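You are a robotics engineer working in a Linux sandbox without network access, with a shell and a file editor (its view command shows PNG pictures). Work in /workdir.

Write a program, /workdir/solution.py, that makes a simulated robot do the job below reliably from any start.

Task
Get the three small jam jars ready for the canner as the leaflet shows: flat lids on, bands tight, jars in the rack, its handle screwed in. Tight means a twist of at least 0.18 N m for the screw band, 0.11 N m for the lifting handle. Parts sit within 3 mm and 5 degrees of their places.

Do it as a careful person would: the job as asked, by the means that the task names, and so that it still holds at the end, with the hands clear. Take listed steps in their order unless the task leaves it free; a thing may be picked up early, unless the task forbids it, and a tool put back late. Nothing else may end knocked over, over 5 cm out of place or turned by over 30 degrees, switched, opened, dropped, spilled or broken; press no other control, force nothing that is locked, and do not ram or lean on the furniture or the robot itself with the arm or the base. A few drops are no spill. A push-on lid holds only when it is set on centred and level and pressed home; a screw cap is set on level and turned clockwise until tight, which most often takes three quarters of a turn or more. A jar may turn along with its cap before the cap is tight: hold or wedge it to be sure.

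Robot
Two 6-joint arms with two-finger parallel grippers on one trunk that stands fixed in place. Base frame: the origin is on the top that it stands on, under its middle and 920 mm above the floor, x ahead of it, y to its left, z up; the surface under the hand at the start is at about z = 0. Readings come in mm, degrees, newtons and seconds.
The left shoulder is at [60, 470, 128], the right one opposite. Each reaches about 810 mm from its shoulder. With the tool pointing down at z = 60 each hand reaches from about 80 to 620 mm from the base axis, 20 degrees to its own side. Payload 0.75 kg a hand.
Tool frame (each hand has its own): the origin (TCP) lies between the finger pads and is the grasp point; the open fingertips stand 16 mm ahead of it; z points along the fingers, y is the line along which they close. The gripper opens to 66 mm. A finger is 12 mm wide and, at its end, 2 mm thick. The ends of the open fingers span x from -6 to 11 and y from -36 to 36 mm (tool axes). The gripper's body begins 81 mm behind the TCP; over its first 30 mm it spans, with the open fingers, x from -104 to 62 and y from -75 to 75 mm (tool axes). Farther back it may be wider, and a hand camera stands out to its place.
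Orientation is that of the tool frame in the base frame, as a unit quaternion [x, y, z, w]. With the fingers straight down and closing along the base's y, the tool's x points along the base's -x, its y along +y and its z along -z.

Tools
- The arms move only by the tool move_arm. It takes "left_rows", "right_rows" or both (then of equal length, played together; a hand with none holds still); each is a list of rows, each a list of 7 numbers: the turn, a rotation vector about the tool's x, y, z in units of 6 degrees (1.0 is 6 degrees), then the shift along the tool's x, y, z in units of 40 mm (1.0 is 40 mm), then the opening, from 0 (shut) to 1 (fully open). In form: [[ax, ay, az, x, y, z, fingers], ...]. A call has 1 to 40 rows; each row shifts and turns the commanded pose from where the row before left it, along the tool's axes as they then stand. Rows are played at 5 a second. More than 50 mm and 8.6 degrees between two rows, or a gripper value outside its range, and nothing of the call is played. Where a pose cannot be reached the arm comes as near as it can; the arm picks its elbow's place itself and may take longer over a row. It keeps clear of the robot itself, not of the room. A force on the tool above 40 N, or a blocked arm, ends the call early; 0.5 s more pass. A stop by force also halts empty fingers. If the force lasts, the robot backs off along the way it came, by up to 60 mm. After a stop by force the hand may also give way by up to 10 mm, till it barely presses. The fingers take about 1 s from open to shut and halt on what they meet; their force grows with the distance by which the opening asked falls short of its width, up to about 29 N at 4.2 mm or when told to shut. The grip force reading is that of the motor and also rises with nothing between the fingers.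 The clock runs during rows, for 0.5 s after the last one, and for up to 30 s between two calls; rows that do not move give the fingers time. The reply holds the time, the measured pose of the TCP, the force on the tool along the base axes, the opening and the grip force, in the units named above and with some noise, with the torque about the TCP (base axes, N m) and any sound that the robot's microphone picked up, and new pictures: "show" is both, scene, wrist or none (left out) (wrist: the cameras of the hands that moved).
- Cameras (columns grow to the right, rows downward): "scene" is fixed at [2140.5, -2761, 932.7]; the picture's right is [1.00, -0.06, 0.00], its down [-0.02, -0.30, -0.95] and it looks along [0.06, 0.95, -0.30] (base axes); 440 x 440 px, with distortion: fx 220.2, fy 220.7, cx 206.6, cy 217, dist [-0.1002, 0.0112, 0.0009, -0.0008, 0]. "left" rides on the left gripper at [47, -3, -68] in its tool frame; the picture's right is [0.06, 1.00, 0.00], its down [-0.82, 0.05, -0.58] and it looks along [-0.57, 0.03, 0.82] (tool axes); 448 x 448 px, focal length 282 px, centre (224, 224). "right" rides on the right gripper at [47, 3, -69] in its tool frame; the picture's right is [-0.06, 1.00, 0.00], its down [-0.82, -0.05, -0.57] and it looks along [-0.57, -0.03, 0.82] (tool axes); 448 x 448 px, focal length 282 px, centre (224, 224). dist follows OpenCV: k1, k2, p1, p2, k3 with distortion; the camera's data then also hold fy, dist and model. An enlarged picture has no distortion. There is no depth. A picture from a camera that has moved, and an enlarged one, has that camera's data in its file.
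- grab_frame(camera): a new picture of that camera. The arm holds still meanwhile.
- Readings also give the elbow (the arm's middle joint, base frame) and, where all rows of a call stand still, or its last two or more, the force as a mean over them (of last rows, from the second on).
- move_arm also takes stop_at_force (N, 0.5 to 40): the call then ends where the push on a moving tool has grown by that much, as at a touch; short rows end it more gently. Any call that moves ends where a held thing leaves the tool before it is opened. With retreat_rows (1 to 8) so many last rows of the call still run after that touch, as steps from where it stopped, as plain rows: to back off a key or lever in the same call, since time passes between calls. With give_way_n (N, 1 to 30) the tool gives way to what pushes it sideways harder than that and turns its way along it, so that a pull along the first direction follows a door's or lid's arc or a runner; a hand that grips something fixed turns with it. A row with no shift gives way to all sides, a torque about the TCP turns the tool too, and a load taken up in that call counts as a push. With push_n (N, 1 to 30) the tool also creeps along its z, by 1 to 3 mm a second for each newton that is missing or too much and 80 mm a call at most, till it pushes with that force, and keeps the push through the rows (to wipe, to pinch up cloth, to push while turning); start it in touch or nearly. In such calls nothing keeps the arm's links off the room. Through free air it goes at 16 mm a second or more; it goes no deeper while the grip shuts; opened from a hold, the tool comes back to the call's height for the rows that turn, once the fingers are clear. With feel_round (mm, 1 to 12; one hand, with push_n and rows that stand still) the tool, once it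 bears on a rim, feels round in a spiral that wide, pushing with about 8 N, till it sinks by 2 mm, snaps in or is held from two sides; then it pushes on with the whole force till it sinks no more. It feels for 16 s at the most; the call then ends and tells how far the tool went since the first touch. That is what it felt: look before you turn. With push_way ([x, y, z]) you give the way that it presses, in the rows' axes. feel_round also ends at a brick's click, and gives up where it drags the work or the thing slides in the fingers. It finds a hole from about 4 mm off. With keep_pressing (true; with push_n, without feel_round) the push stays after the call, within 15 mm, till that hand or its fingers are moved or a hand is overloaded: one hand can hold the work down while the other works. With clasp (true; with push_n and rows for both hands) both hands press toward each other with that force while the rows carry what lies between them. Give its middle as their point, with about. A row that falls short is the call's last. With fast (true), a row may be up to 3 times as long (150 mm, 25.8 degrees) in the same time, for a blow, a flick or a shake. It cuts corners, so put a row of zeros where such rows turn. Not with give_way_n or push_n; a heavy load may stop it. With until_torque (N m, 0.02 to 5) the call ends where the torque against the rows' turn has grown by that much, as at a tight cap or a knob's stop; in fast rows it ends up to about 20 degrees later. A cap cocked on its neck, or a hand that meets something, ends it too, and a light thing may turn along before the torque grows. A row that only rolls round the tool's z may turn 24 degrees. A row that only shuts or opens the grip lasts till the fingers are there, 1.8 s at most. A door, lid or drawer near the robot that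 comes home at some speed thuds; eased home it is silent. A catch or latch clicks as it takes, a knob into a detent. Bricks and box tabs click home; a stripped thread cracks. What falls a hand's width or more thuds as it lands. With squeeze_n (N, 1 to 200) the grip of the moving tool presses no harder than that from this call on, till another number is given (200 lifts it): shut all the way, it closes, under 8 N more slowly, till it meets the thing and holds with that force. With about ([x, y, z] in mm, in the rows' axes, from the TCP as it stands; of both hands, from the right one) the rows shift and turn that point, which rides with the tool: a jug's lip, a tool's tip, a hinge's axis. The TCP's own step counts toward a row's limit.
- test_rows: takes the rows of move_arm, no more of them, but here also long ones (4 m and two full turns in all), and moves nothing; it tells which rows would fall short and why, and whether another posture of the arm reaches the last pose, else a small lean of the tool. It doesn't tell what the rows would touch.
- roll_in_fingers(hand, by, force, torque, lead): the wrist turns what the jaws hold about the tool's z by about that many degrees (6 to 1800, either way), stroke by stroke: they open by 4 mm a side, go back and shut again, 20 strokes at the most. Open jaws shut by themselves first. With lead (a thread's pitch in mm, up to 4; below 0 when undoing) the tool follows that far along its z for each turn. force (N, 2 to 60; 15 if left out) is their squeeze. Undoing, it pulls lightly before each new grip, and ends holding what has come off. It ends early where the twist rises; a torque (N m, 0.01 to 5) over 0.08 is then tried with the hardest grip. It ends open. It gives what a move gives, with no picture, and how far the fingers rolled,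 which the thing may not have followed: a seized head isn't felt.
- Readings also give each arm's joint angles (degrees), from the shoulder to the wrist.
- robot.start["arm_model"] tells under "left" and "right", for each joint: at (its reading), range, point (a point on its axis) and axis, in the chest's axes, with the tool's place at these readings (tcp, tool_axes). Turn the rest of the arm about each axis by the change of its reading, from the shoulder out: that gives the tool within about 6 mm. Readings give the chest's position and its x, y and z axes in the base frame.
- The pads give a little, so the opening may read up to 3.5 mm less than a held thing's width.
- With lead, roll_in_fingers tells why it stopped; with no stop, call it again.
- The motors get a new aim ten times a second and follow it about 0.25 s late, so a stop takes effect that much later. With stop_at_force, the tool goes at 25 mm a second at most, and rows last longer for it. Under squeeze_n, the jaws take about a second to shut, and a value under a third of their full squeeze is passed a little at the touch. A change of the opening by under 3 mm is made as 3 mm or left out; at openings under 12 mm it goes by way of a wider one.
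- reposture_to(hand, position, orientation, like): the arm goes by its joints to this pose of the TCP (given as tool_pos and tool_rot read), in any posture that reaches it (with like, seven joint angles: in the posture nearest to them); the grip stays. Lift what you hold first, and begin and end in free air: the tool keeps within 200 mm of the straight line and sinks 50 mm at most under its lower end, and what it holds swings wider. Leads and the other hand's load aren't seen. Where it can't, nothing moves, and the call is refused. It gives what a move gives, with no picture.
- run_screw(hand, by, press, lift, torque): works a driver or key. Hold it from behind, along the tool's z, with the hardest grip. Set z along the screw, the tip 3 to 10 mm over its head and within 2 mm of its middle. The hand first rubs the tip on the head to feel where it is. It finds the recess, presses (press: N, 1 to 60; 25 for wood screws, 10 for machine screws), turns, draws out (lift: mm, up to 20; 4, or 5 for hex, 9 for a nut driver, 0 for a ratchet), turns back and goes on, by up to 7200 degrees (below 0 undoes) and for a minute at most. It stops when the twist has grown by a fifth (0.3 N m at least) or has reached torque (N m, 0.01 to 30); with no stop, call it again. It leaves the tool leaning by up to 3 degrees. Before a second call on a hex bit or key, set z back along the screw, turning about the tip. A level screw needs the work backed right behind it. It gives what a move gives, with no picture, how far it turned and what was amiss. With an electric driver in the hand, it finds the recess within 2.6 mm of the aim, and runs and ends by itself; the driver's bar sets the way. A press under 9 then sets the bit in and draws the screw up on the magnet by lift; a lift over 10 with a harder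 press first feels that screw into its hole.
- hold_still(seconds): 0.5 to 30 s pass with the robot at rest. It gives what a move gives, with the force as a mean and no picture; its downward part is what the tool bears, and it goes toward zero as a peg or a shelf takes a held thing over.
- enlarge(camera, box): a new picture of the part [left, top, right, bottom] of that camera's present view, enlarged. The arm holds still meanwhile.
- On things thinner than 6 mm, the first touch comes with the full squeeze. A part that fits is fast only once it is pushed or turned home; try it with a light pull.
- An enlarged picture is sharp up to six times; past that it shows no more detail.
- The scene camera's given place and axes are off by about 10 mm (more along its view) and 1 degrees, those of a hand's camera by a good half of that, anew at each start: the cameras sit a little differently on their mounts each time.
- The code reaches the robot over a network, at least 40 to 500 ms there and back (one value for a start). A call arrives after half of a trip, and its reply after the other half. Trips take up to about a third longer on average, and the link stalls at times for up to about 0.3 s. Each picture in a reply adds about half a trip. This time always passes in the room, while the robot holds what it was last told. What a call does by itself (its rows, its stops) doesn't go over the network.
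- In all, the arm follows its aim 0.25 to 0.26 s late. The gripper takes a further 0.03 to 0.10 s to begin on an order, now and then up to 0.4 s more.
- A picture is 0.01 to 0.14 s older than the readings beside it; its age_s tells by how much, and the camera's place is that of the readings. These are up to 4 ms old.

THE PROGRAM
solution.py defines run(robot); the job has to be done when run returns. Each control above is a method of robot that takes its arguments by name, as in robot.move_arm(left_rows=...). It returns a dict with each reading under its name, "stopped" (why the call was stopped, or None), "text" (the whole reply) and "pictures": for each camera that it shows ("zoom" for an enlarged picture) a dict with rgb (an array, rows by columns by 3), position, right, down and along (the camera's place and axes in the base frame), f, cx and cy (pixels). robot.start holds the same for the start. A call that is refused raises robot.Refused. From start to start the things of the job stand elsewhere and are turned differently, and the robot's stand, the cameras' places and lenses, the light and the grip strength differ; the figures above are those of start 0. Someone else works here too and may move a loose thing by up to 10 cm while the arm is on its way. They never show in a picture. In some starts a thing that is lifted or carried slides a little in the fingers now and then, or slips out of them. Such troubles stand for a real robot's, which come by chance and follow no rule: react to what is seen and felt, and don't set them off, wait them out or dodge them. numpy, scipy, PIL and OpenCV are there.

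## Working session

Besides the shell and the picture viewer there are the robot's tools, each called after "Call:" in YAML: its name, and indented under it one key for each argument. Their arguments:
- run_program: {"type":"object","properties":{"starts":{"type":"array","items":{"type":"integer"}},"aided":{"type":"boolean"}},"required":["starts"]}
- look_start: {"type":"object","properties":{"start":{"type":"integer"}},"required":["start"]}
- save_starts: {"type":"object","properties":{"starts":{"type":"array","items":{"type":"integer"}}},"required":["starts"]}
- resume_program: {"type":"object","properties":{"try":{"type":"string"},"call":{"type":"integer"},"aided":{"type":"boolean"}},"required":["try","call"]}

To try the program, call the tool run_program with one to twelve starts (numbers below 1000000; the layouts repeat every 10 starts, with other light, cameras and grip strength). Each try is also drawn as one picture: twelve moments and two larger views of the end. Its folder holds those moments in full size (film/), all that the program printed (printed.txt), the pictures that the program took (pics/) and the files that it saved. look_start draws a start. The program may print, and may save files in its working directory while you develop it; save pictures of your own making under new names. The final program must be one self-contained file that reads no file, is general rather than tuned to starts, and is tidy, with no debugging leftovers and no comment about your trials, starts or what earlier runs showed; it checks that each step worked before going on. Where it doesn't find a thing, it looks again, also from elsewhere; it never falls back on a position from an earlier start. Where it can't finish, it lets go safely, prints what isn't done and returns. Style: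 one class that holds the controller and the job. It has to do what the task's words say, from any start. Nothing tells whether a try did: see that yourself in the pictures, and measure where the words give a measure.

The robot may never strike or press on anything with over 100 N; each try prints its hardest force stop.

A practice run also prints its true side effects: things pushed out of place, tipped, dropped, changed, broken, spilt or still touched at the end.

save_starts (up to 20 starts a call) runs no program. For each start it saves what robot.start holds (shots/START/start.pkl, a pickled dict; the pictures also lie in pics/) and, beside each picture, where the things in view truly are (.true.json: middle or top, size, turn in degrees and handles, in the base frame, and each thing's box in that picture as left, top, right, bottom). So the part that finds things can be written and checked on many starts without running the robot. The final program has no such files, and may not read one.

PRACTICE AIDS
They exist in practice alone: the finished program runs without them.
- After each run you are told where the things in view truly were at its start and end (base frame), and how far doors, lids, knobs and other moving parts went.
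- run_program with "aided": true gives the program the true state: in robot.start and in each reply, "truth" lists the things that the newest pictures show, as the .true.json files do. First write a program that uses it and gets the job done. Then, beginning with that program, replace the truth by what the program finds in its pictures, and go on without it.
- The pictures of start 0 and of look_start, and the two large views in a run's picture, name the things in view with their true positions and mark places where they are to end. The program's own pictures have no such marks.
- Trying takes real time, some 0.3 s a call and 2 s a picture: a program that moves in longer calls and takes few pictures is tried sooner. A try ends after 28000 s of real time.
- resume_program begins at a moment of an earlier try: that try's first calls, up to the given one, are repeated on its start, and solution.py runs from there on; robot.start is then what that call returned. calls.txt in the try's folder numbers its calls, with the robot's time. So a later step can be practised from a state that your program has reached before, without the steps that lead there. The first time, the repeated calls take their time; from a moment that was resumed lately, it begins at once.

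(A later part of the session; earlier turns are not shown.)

View /workdir/v/a.png

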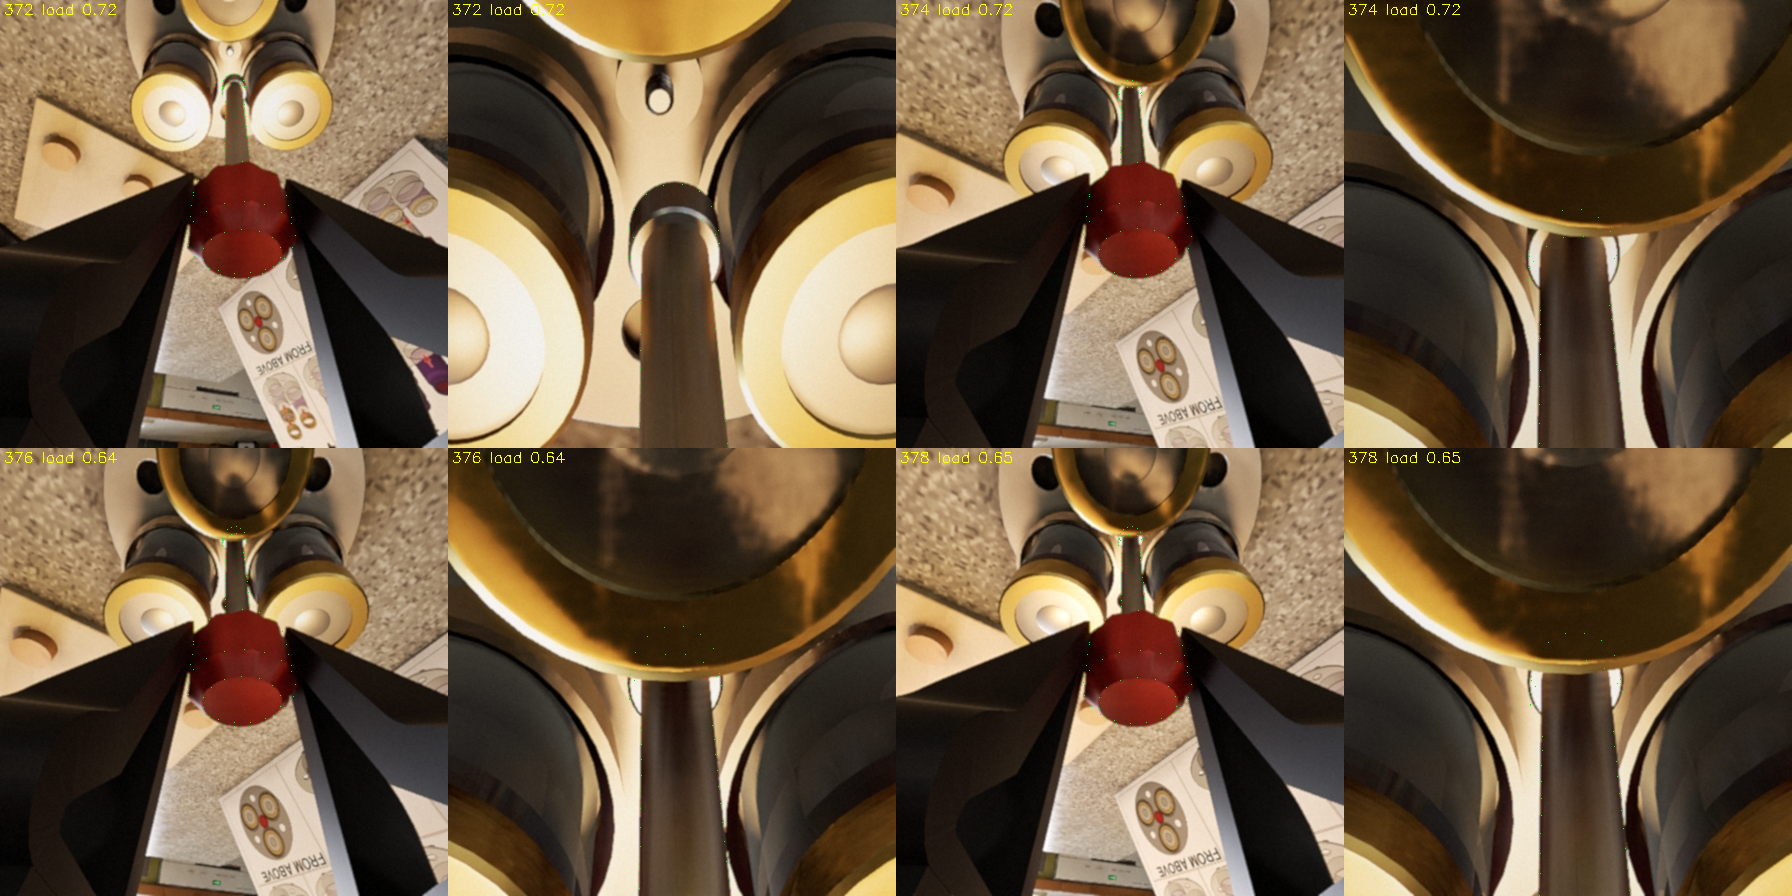

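```bash
cd /workdir && ls && cat build.sh && wc -l src/*.py && ls runs | tail -5
```

```text
build.sh
ex
old
pics
runs
shots
solution.py
src
start0
tools
v
#!/bin/bash
# build.sh            -> final solution (notes stripped); build.sh ex/x.py -> dev build with harness
cd /workdir; cat src/*.py > solution.py
if [ -n "$1" ]; then cat ex/dev.py "$@" >> solution.py; else
python3 - <<'PY'
import re
s=open('solution.py').read()
s=s.replace('    def note(self, *a):\n        pass\n\n','')
s=re.sub(r'(?m)^ *self\.note\(.*\n','',s)
open('solution.py','w').write(s)
PY
fi
python3 -c "import ast;ast.parse(open('solution.py').read())"
   95 src/a_geo.py
  128 src/b_kin.py
  145 src/c_cal.py
  104 src/d_room.py
  206 src/e_fit.py
  166 src/f_find.py
  596 src/m_ctl.py
  485 src/n_job.py
 1925 total
028_start95
028_start96
028_start97
028_start98
028_start99
```

```bash
cd /workdir && cat src/n_job.py
```

```text
    # ------------------------------------------------------------ taking and setting down

    def placed(self, kind, place):
        return next((part for part in self.parts if part.place == place and part.kind in (kind, "closed jar")), None)

    def lacking(self, kind):
        """The places that have no part of this kind yet."""
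        return [place for place in ((STUD,) if kind == "handle" else CUPS) if not self.placed(kind, place)]

    def loose(self, kind):
        return [part for part in self.parts if part.kind.endswith(kind) and part.place is None]

    def base_of(self, kind, place):
        return self.rack if SEATS[kind][0] == "rack" else self.placed(SEATS[kind][0], place)

    def seat(self, kind, place):
        """The frame in which a part rests when it has been set on."""
        base = self.base_of(kind, place)
        return pose(np.eye(3), apply(base.frame, SPOTS[place] * (base is self.rack) + SEATS[kind][1] * UP))

    def nearest_hand(self, part):
        return min(HANDS, key=lambda hand: np.linalg.norm(part.frame[:3, 3] - self.arms[hand].shoulder))

    def pick(self, hand, part, held):
        arm, grasp = self.arms[hand], GRASPS[part.kind]
        tool = self.pose_at(hand, part, held, part.frame)[1]
        if tool is None:
            raise Setback("no way to take the " + part.kind)
        arm.opening = grasp.open
        self.travel(hand, backed(tool, grasp.back + 25))
        self.take_hold(hand, part, tool)
        self.lift(hand, part, grasp.rise)

    def take_hold(self, hand, part, tool):
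        """From over a part: makes sure of where it is, goes down and shuts the fingers on it."""
        grasp, before = GRASPS[part.kind], part.frame
        self.confirm(hand, part)
        tool = shifted(tool, part.frame[:3, 3] - before[:3, 3])
        self.glide(hand, backed(tool, grasp.back))
        self.settle(hand, backed(tool, grasp.back), 1.5)
        self.glide(hand, tool, 8)
        self.settle(hand, tool, 0.7)
        if grasp.dip:
            self.glide(hand, backed(tool, -grasp.dip), 2, free=False)
        self.shut(hand, part.kind)

    def shut(self, hand, kind):
        self.grip(hand, 0)
        if not self.grips(hand, kind):
            raise Setback("the fingers did not shut on the " + kind)

    def take_load(self, hand, part, origin):
        """Notes that the fingers have a part, centred between them, and where to put it back."""
        arm, held = self.arms[hand], inverse(self.tool(hand)) @ part.frame
        arm.load, arm.origin = part, origin
        arm.held = shifted(held, -apply(held, grip_height(part.kind, held) * UP)[1] * np.array([0, 1, 0]))

    def lift(self, hand, part, rise):
        self.take_load(hand, part, part.frame)
        self.glide(hand, shifted(self.tool(hand), rise * UP))
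        if not self.grips(hand, part.kind):
            raise Setback("the %s did not come along" % part.kind)

    def over(self, hand, tool, frame):
        """The pose nearest to the given one in which the hand has its load at the frame."""
        held = self.arms[hand].held
        tool = swung(tool, tool[:3, 3], turn_between((tool @ held)[:3, 2], frame[:3, 2]))
        return shifted(tool, frame[:3, 3] - (tool @ held)[:3, 3])

    def carry(self, hand, frame):
        """Takes the load over a frame. Returns the tool pose for setting it down there."""
        arm, grasp = self.arms[hand], GRASPS[self.arms[hand].load.kind]
        tool = self.pose_at(hand, arm.load, arm.held, shifted(frame, 1.5 * grasp.dip * UP))[1]
        if tool is None:
            raise Setback("no way to set down the " + arm.load.kind)
        self.travel(hand, shifted(self.over(hand, tool, frame), grasp.rise * UP))
        return tool

    def set_down(self, hand, tool, frame):
        """From over the frame: lowers the load on to it and lets go. A lid is let go just over
        it, where the fingertips would else come down on the jar's rim."""
        arm, kind = self.arms[hand], self.arms[hand].load.kind
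        entry = GRASPS[kind].entry
        for attempt in range(5):
            self.glide(hand, shifted(self.over(hand, tool, frame), entry * UP))
            self.check_load(hand)
            tool = shifted(self.over(hand, tool, frame), (attempt > 1) * level(attempt * 120 * DEG))
            tips = apply(tool, [[-6, 0, 16], [6, 0, 16]])[:, 2].min() - frame[2, 3]
            release = max(-1.5, 2.5 - tips) if kind == "lid" else -1.5
            self.settle(hand, shifted(tool, entry * UP), 0.5, min(2.5, entry / 4), arm.held[:3, 3])
            self.glide(hand, shifted(tool, release * UP), 3, free=False)
            arm.load.frame = self.tool(hand) @ arm.held
            self.note("down", arm.load, arm.load.frame, 0, [], frame)
            if arm.load.frame[2, 3] - frame[2, 3] < max(release, 0) + max(2.8, entry / 5):
                break
        else:
            if kind not in DISCS:
                raise Setback("the %s does not go down into its place" % kind)
        self.let_go(hand, kind)

    def let_go(self, hand, kind):
        grasp, self.arms[hand].load = GRASPS[kind], None
        self.grip(hand, grasp.open)
        self.glide(hand, backed(self.tool(hand), grasp.back + 25))

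    def sits(self, part, place):
        if self.base_of(part.kind, place) is None:
            return False
        off = part.frame[:3, 3] - self.seat(part.kind, place)[:3, 3]
        return (np.linalg.norm(off[:2]) < (2.6 if part.kind == "lid" else 4) and -10 < off[2] < 2.5
                and tilt_of(part.frame) < 4 * DEG)

    def inspect(self, place, hand=None):
        """Looks at a place on the rack and takes over what is there. What is there but does
        not sit counts as loose. Returns the uppermost part, or None."""
        stack = [new_part(kind, pose(np.eye(3), apply(self.rack.frame, SPOTS[place] + height * UP)))
                 for kind, height in STACKS[place].items()]
        known = self.stack_of(stack[0].frame, stack[0])[1:]
        placed = {part.kind: part for part in known if part.place is not None}
        self.parts += stack
        top = self.sight(hand or self.nearest_hand(stack[0]), *stack, *(part for part in known if part.place is None),
                         tries=2 if known else 1)
        self.forget(known + stack)
        if top is None:
            return None
        under = [placed.get(part.kind, part) for part in stack[1:]
                 if top.kind in DISCS and part.kind != top.kind and top.frame[2, 3] > 60]
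        for part in under:
            part.place = place
        self.parts[1:1] = [top] + under
        if top.kind in STACKS[place] and self.sits(top, place):
            if top.kind == "band":
                self.forget(under)
                top.kind = "closed jar"
            top.place, top.tight = place, top.kind in placed and placed[top.kind].tight
        return top

    def look_over(self):
        self.locate(self.nearest_hand(self.rack), self.rack)
        for place in (STUD, *CUPS):
            self.inspect(place)

    def forget(self, parts):
        self.parts = [part for part in self.parts if not any(part is other for other in parts)]

    def free_frames(self, part):
        """Frames in which a part can be put down with room round it, nearest first."""
        spots = np.mgrid[(*(slice(low + 60, high - 60, 25) for low, high in WORK_AREA.T), slice(0, 1))].reshape(3, -1).T
        spots = spots[(np.abs(off_boards(self.boards, spots)) > 45)
                      & (distance_to(self.solids([part]), spots + 20 * UP) > 55 + HEIGHT[part.kind] / 4)]
        for spot in sorted(spots, key=lambda spot: np.linalg.norm(spot - middle_of(part))):
            spot = spot + ground_height(self.boards, spot) * UP
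            if part.kind != "handle":
                yield pose(np.eye(3), spot - BULK[part.kind][0][2] * UP)
            if part.kind not in DISCS and tilt_of(part.frame) > 50 * DEG:
                radius = max(piece[3] for piece in BULK[part.kind])
                yield from (lying(part.kind, spot + radius * UP, angle * DEG) for angle in range(0, 360, 45))

    def ways_to_take(self, part):
        """Each hand and hold with which a part can be picked up, the best first."""
        ways = [(cost + self.pose_at(hand, part, held, part.frame)[0], hand, held)
                for cost, held in holds_for(part.kind, part.frame, for_seat=False) for hand in HANDS]
        return [way[1:] for way in sorted(ways, key=lambda way: way[0]) if np.isfinite(way[0])]

    def shunt(self, part, seat):
        """Puts a part that cannot be taken straight to its seat down somewhere handier."""
        ways = self.ways_to_take(part)[:12]
        for frame in itertools.islice(self.free_frames(part), 400):
            way = next((way for way in ways if self.pose_at(way[0], part, way[1], frame)[0] < 3), None)
            if way and self.plan_transfer(part, frame, seat):
                self.pick(way[0], part, way[1])
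                self.set_down(way[0], self.carry(way[0], frame), frame)
                return True
        return False

    def plan_meeting(self, giver, kind, held, spot):
        """Two tool poses over a spot, in which the other hand can take a disc crosswise from the giver."""
        hands, local, room, options = (giver, OTHER[giver]), hand_points(GRASPS[kind].open), self.room(), []
        for rotation in Rotation.from_quat(self.draws.normal(size=(2500, 4))).as_matrix():
            frame = pose(rotation, spot + self.draws.uniform([-50, -50, 170], [50, 50, 260]))
            across = pose(turn(self.draws.choice([-90, 90]) * DEG * UP), np.zeros(3))
            tools, cost = (frame @ inverse(held), frame @ across @ inverse(holding(kind, 0))), 0
            for (hand, tool), back in itertools.product(zip(hands, tools), (0, 45)):
                cost += strain(self.arms[hand], backed(tool, back)) if cost < np.inf else 0
            options.append((cost, tools))
        for cost, tools in sorted(options, key=lambda option: option[0]):
            if np.isinf(cost):
                return None
            room.other = arm_points(self.arms[giver], posture_for(self.arms[giver], tools[0]), local)
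            if np.isfinite(self.crowding(hands[1], tools[1], local, room)
                           + self.crowding(giver, tools[0], local, self.room())):
                return tools
        return None

    def hand_over(self, part, seat):
        """Rights a lid or a band that lies on its top or edge, by passing it from hand to hand."""
        for giver, held in self.ways_to_take(part)[:6]:
            taker, upright = OTHER[giver], holding(part.kind, 0)
            frames = (frame for frame in self.free_frames(part)
                      if self.pose_at(taker, part, upright, frame)[0] < 2 and self.plan_transfer(part, frame, seat))
            for frame in itertools.islice(frames, 0, 12, 4):
                if tools := self.plan_meeting(giver, part.kind, held, frame[:3, 3]):
                    self.pick(giver, part, held)
                    self.meet(giver, *tools, frame)
                    self.set_down(taker, self.carry(taker, frame), frame)
                    return True
        return False

    def meet(self, giver, offering, taking, frame):
        """Passes the giver's load to the other hand, which is to put it down at the frame."""
        arm, taker = self.arms[giver], OTHER[giver]
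        part, grasp = arm.load, GRASPS[arm.load.kind]
        self.travel(giver, offering)
        self.check_load(giver)
        part.frame = self.tool(giver) @ arm.held
        taking = swung(taking, taking[:3, 3], turn_between(taking[:3, 2], -part.frame[:3, 2]))
        taking = shifted(taking, part.frame[:3, 3] - (taking @ holding(part.kind, 0))[:3, 3])
        self.arms[taker].opening = grasp.open
        self.travel(taker, backed(taking, grasp.back + 25), alone=False)
        self.take_hold(taker, part, taking)
        self.take_load(taker, part, frame)
        self.let_go(giver, part.kind)

    def mount(self, kind):
        """Takes a loose part of this kind to a free place, and looks how it sits there."""
        def urgency(part):
            distance = np.linalg.norm(part.frame[:2, 3] - self.rack.frame[:2, 3])
            covered = any(0 < (middle_of(other) - middle_of(part))[2] and other.place is None
                          and np.linalg.norm(middle_of(other) - middle_of(part)) < 45 for other in self.parts[1:])
            return covered, distance > 110, tilt_of(part.frame) < 50 * DEG, distance

        loose = self.loose(kind)[:len(self.lacking(kind))]
        if not loose:
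            raise Setback("no %s is to be seen" % kind)
        crowd = np.mean([part.frame[:3, 3] for part in loose], 0)
        places = sorted(self.lacking(kind), key=lambda place: -np.linalg.norm(self.seat(kind, place)[:3, 3] - crowd))
        for part in sorted(loose, key=urgency):
            self.locate(self.nearest_hand(part), part)
            seats = {place: self.seat(part.kind, place) for place in places}
            for place, seat in seats.items():
                if plan := self.plan_transfer(part, part.frame, seat):
                    return self.transfer(*plan, part, place)
            if (self.hand_over if kind in DISCS else self.shunt)(part, seats[places[0]]):
                return
        raise Setback("the %s cannot be taken to its place" % kind)

    def transfer(self, hand, held, part, place):
        base = self.base_of(part.kind, place)
        if not any(base is other for other in self.stack_of(part.frame, part)):
            self.locate(hand, base)
        self.pick(hand, part, held)
        self.put(hand, self.carry(hand, self.seat(part.kind, place)), place)

    def put(self, hand, tool, place):
        """From over a place on the rack: sets the load down there, and looks how it sits."""
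        kind = self.arms[hand].load.kind
        if not self.rack_stands(hand):
            self.carry(hand, pose(np.eye(3), self.outlook(hand, *REST)[:3, 3] - 140 * UP))
            self.arms[hand].resting = True
            self.locate(OTHER[hand], self.rack)
            tool = self.carry(hand, self.seat(kind, place))
        self.set_down(hand, tool, self.seat(kind, place))
        top = self.inspect(place, hand)
        if top is None or top.kind not in (kind, "closed jar"):
            raise Setback("the %s is not where it was put" % kind)

    # ------------------------------------------------------------ screwing

    def plan_screwing(self, part):
        """The hand that can best turn a part from straight above, its first pose, and its stroke."""
        grasp, options = GRASPS[part.kind], []
        room, local = self.room(self.stack_of(part.frame, part)), hand_points(grasp.open)
        point = apply(part.frame, (grasp.height + grasp.depth) * UP)
        for hand, arm in self.arms.items():
            start, run = None, 0
            for roll in np.arange(-160, 161, 10) * DEG:
                tool = pose(pointing(azimuth_of(point - arm.shoulder), 0, roll), point)
                poses = [tool, backed(tool, grasp.back + 25)]
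                cost = strain(arm, backed(tool, grasp.back + 25 if part.kind == "handle" else grasp.rise))
                if np.isfinite(cost) and all(np.isfinite(self.crowding(hand, p, local, room)) for p in poses):
                    start, run = (tool, 0) if start is None else (start, run + 10 * DEG)
                    options.append((np.linalg.norm(point - arm.shoulder) / 200 - run, hand, start, run))
                else:
                    start = None
        if not options or max(option[3] for option in options) < 60 * DEG:
            raise Setback("no room to turn the " + part.kind)
        return min(options, key=lambda option: option[0])[1:]

    def stroke(self, hand, angle, step, pitch=0.0, press=0.0, **options):
        """Turns clockwise by the wrist alone, following a thread down and pressing (by mm of the
        arm's give). Tells whether the twist rose."""
        arm = self.arms[hand]
        lower = self.posture(hand, shifted(self.tool(hand), -(0.5 + pitch * angle / (2 * np.pi)) * UP), arm.joints)
        change = angle * clockwise(arm) + (lower - arm.joints) * (pitch > 0)
        shares = np.linspace(0, 1, int(np.ceil(angle / step)) + 1)[1:, None]
        commands, _ = self.lead(hand, arm.joints + press * downwards(arm) + shares * change)
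        if press:
            self.play({hand: commands[:1] * 2})
        return self.play({hand: commands}, **options)

    def tighten(self, hand, kind, press=0.0):
        """Winds the wrist on in small steps. Tells whether the twist got as high as it should,
        or at least stayed well over what is asked while the fingers slipped."""
        arm, twists = self.arms[hand], [0.0]
        self.stroke(hand, 0.3 * DEG, DEG, press=press)
        for _ in range(30):
            twists.append(self.reply[hand + "_moment"][2] - WRIST_FRICTION)
            self.note("twist", None, None, twists[-1], [])
            if min(twists[-2:]) > TWIST[kind]:
                return True
            step = 0 if twists[-1] > TWIST[kind] else np.clip((TWIST[kind] + 0.04 - twists[-1]) * 3, 0.3, 1) * DEG
            self.play({hand: [arm.command + step * clockwise(arm)] * 2})
        return np.mean(twists[-8:]) > 0.78 * TWIST[kind]

    def regrip(self, hand, part, tool):
        """Lets go of a part, rolls back to the tool pose's turn and takes it again at its middle."""
        grasp = GRASPS[part.kind]
        sunk = self.tool(hand)[2, 3] - grasp.height - grasp.depth
        self.grip(hand, grasp.open)
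        part.frame = pose(np.eye(3), [*part.frame[:2, 3], sunk])
        tool = pose(tool[:3, :3], apply(part.frame, (grasp.height + grasp.depth) * UP))
        self.drive(hand, self.sweep(hand, self.arms[hand].joints, self.posture(hand, tool)))
        self.confirm(hand, part)
        self.settle(hand, pose(tool[:3, :3], apply(part.frame, (grasp.height + grasp.depth) * UP)), 0.6)
        self.shut(hand, part.kind)

    def begin_screwing(self, part):
        hand, tool, angle = self.plan_screwing(part)
        grasp = GRASPS[part.kind]
        self.arms[hand].opening = grasp.open
        self.travel(hand, backed(tool, grasp.back + 25))
        self.take_hold(hand, part, tool)
        return hand, tool, angle

    def screw_handle(self, handle):
        """Screws the handle down. The hand presses the rack to the top, so that it stays put."""
        hand, tool, angle = self.begin_screwing(handle)
        for _ in range(int(2600 * DEG / angle)):
            rose = self.stroke(hand, angle - 30 * DEG, 3 * DEG, PITCH["handle"], press=3, until_torque=0.12)
            self.note("stroke", handle, self.tool(hand), rose, [])
            if rose and self.tighten(hand, "handle", press=3):
                break
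            self.regrip(hand, handle, tool)
        else:
            raise Setback("the handle does not get tight")
        self.let_go(hand, "handle")
        self.locate(hand, self.rack)
        self.locate(hand, handle)
        handle.tight = handle.frame[2, 3] - self.rack.frame[2, 3] < BOSS_TOP + 2

    def screw_band(self, jar):
        """Runs a band down in the rack, where the jar then turns along, and tightens it in the air."""
        hand, tool, angle = self.begin_screwing(jar)
        for _ in range(int(1100 * DEG / angle) + 1):
            top = jar.frame[2, 3]
            self.stroke(hand, angle, 6 * DEG, PITCH[jar.kind], press=2)
            self.note("stroke", jar, self.tool(hand), 0, [])
            self.regrip(hand, jar, tool)
            if (top - jar.frame[2, 3] < 0.4 * PITCH[jar.kind] * angle / (2 * np.pi)
                    or jar.frame[2, 3] < self.seat(jar.kind, jar.place)[2, 3] + 0.7):
                break
        self.tighten_aloft(hand, jar, angle)

    def plan_holding(self, hand, jar):
        """Where a hand that has a jar by its band takes it, and the other hand's pose at its body."""
        arm, room, options = self.arms[hand], self.room([jar]), []
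        inward = level(azimuth_of(arm.shoulder - jar.frame[:3, 3]))
        for rise, pull, lean in itertools.product((115, 135, 155, 180), (0, 25, 50), (90, 80)):
            way, held = rise * UP + pull * inward, inverse(pose(pointing(0, lean * DEG), -WAIST * UP))
            cost, side = self.best_pose(OTHER[hand], "jar", held, shifted(jar.frame, way), room, 90, 0)
            options.append((cost + rise / 150 + pull / 25 + strain(arm, shifted(self.tool(hand), way)), way, side))
        cost, way, side = min(options, key=lambda option: option[0])
        if np.isinf(cost):
            raise Setback("no room to hold a jar")
        return way, side

    def tighten_aloft(self, hand, jar, angle):
        """Lifts the jar by its band over its cup, holds it with the other hand and tightens."""
        arm, helper, rise = self.arms[hand], OTHER[hand], GRASPS[jar.kind].rise
        way, side = self.plan_holding(hand, jar)
        self.lift(hand, jar, rise)
        self.glide(hand, shifted(self.tool(hand), way - rise * UP))
        self.arms[helper].opening = FULL_OPENING
        self.travel(helper, backed(side, 90), alone=False)
        self.check_load(hand)
        side = pose(side[:3, :3], apply(self.tool(hand) @ arm.held, -WAIST * UP))
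        self.glide(helper, backed(side, 50))
        self.settle(helper, backed(side, 50), 1.5)
        self.glide(helper, side, 8)
        self.settle(helper, side, 0.9)
        self.shut(helper, "jar")
        rose = any(self.stroke(hand, 38 * DEG, DEG, until_torque=0.08) for _ in range(int(angle / (45 * DEG))))
        jar.tight = rose and self.tighten(hand, jar.kind)
        self.relax(hand)
        self.let_go(helper, "jar")
        self.rest(helper)
        self.anchor(hand)
        self.glide(hand, shifted(self.tool(hand), rise * UP - way))
        self.put(hand, self.tool(hand), jar.place)

    # ------------------------------------------------------------ the job

    def undone(self):
        """What is still to do, in the leaflet's order, as (words, action, argument)."""
        def mounting(kind, words):
            return [(words, self.mount, kind)] * len(self.lacking(kind))

        def screwing(kind, words, action):
            return [(words, action, part) for part in self.parts
                    if part.kind == kind and part.place is not None and not part.tight]

        return (mounting("jar", "a jar into the rack") + mounting("lid", "a lid on to its jar")
                + screwing("closed jar", "a band tight", self.screw_band) + mounting("band", "a band on to its jar")
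                + mounting("handle", "the handle on to the rack") + screwing("handle", "the handle tight", self.screw_handle))

    def withdraw(self, hand, direction):
        """Moves the hand a little way in a direction, as far as its reach allows."""
        for distance in (60, 30, 15):
            target = shifted(self.tool(hand), distance * direction)
            if np.isfinite(strain(self.arms[hand], target)):
                return self.glide(hand, target)

    def put_back(self, hand):
        """Puts the load down where it came from, or else at a free spot."""
        arm, part = self.arms[hand], self.arms[hand].load
        for frame in [arm.origin, *itertools.islice(self.free_frames(part), 0, 45, 9)]:
            if arm.load is not None and self.grips(hand, part.kind):
                try:
                    self.withdraw(hand, UP / 2)
                    self.set_down(hand, self.carry(hand, frame), frame)
                except (Setback, self.robot.Refused) as setback:
                    print("Could not put down the %s: %s" % (part.kind, setback))
        if arm.load is not None:
            arm.load = None
            self.forget([part])

    def recover(self):
        """Puts back what is held and takes both hands out of the way."""
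        for hand in sorted(HANDS, key=lambda hand: self.arms[hand].load is not None):
            arm = self.arms[hand]
            arm.command = arm.joints
            self.anchor(hand)
            if arm.load is not None:
                self.put_back(hand)
            if arm.opening < FULL_OPENING or self.tool(hand)[2, 3] < 200:
                self.relax(hand)
                self.grip(hand, FULL_OPENING)
                self.withdraw(hand, -self.tool(hand)[:3, 2])
            self.rest(hand)

    def attempt(self, number):
        """Takes stock, and works until all is done and has been looked over."""
        if number:
            self.recover()
        if self.rack is None:
            doubtful = self.take_stock(self.calibrate())
            self.add_stands()
        else:
            doubtful = self.take_stock(self.survey(SURVEY + OTHER_SURVEYS[number % 3]))
            self.look_over()
        self.search(doubtful)
        for _ in range(40):
            if not self.undone():
                return
            _, action, argument = self.undone()[0]
            action(argument)
            if not self.undone():
                self.look_over()

    def work(self):
        for number in range(14):
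            try:
                self.attempt(number)
                break
            except (Setback, self.robot.Refused) as setback:
                print("Setback:", setback)
                self.note("setback", None, None, 0, [])
        with contextlib.suppress(Setback, self.robot.Refused):
            self.recover()
        for words, _, _ in self.undone():
            print("Not done:", words)


def run(robot):
    Canner(robot).work()
```

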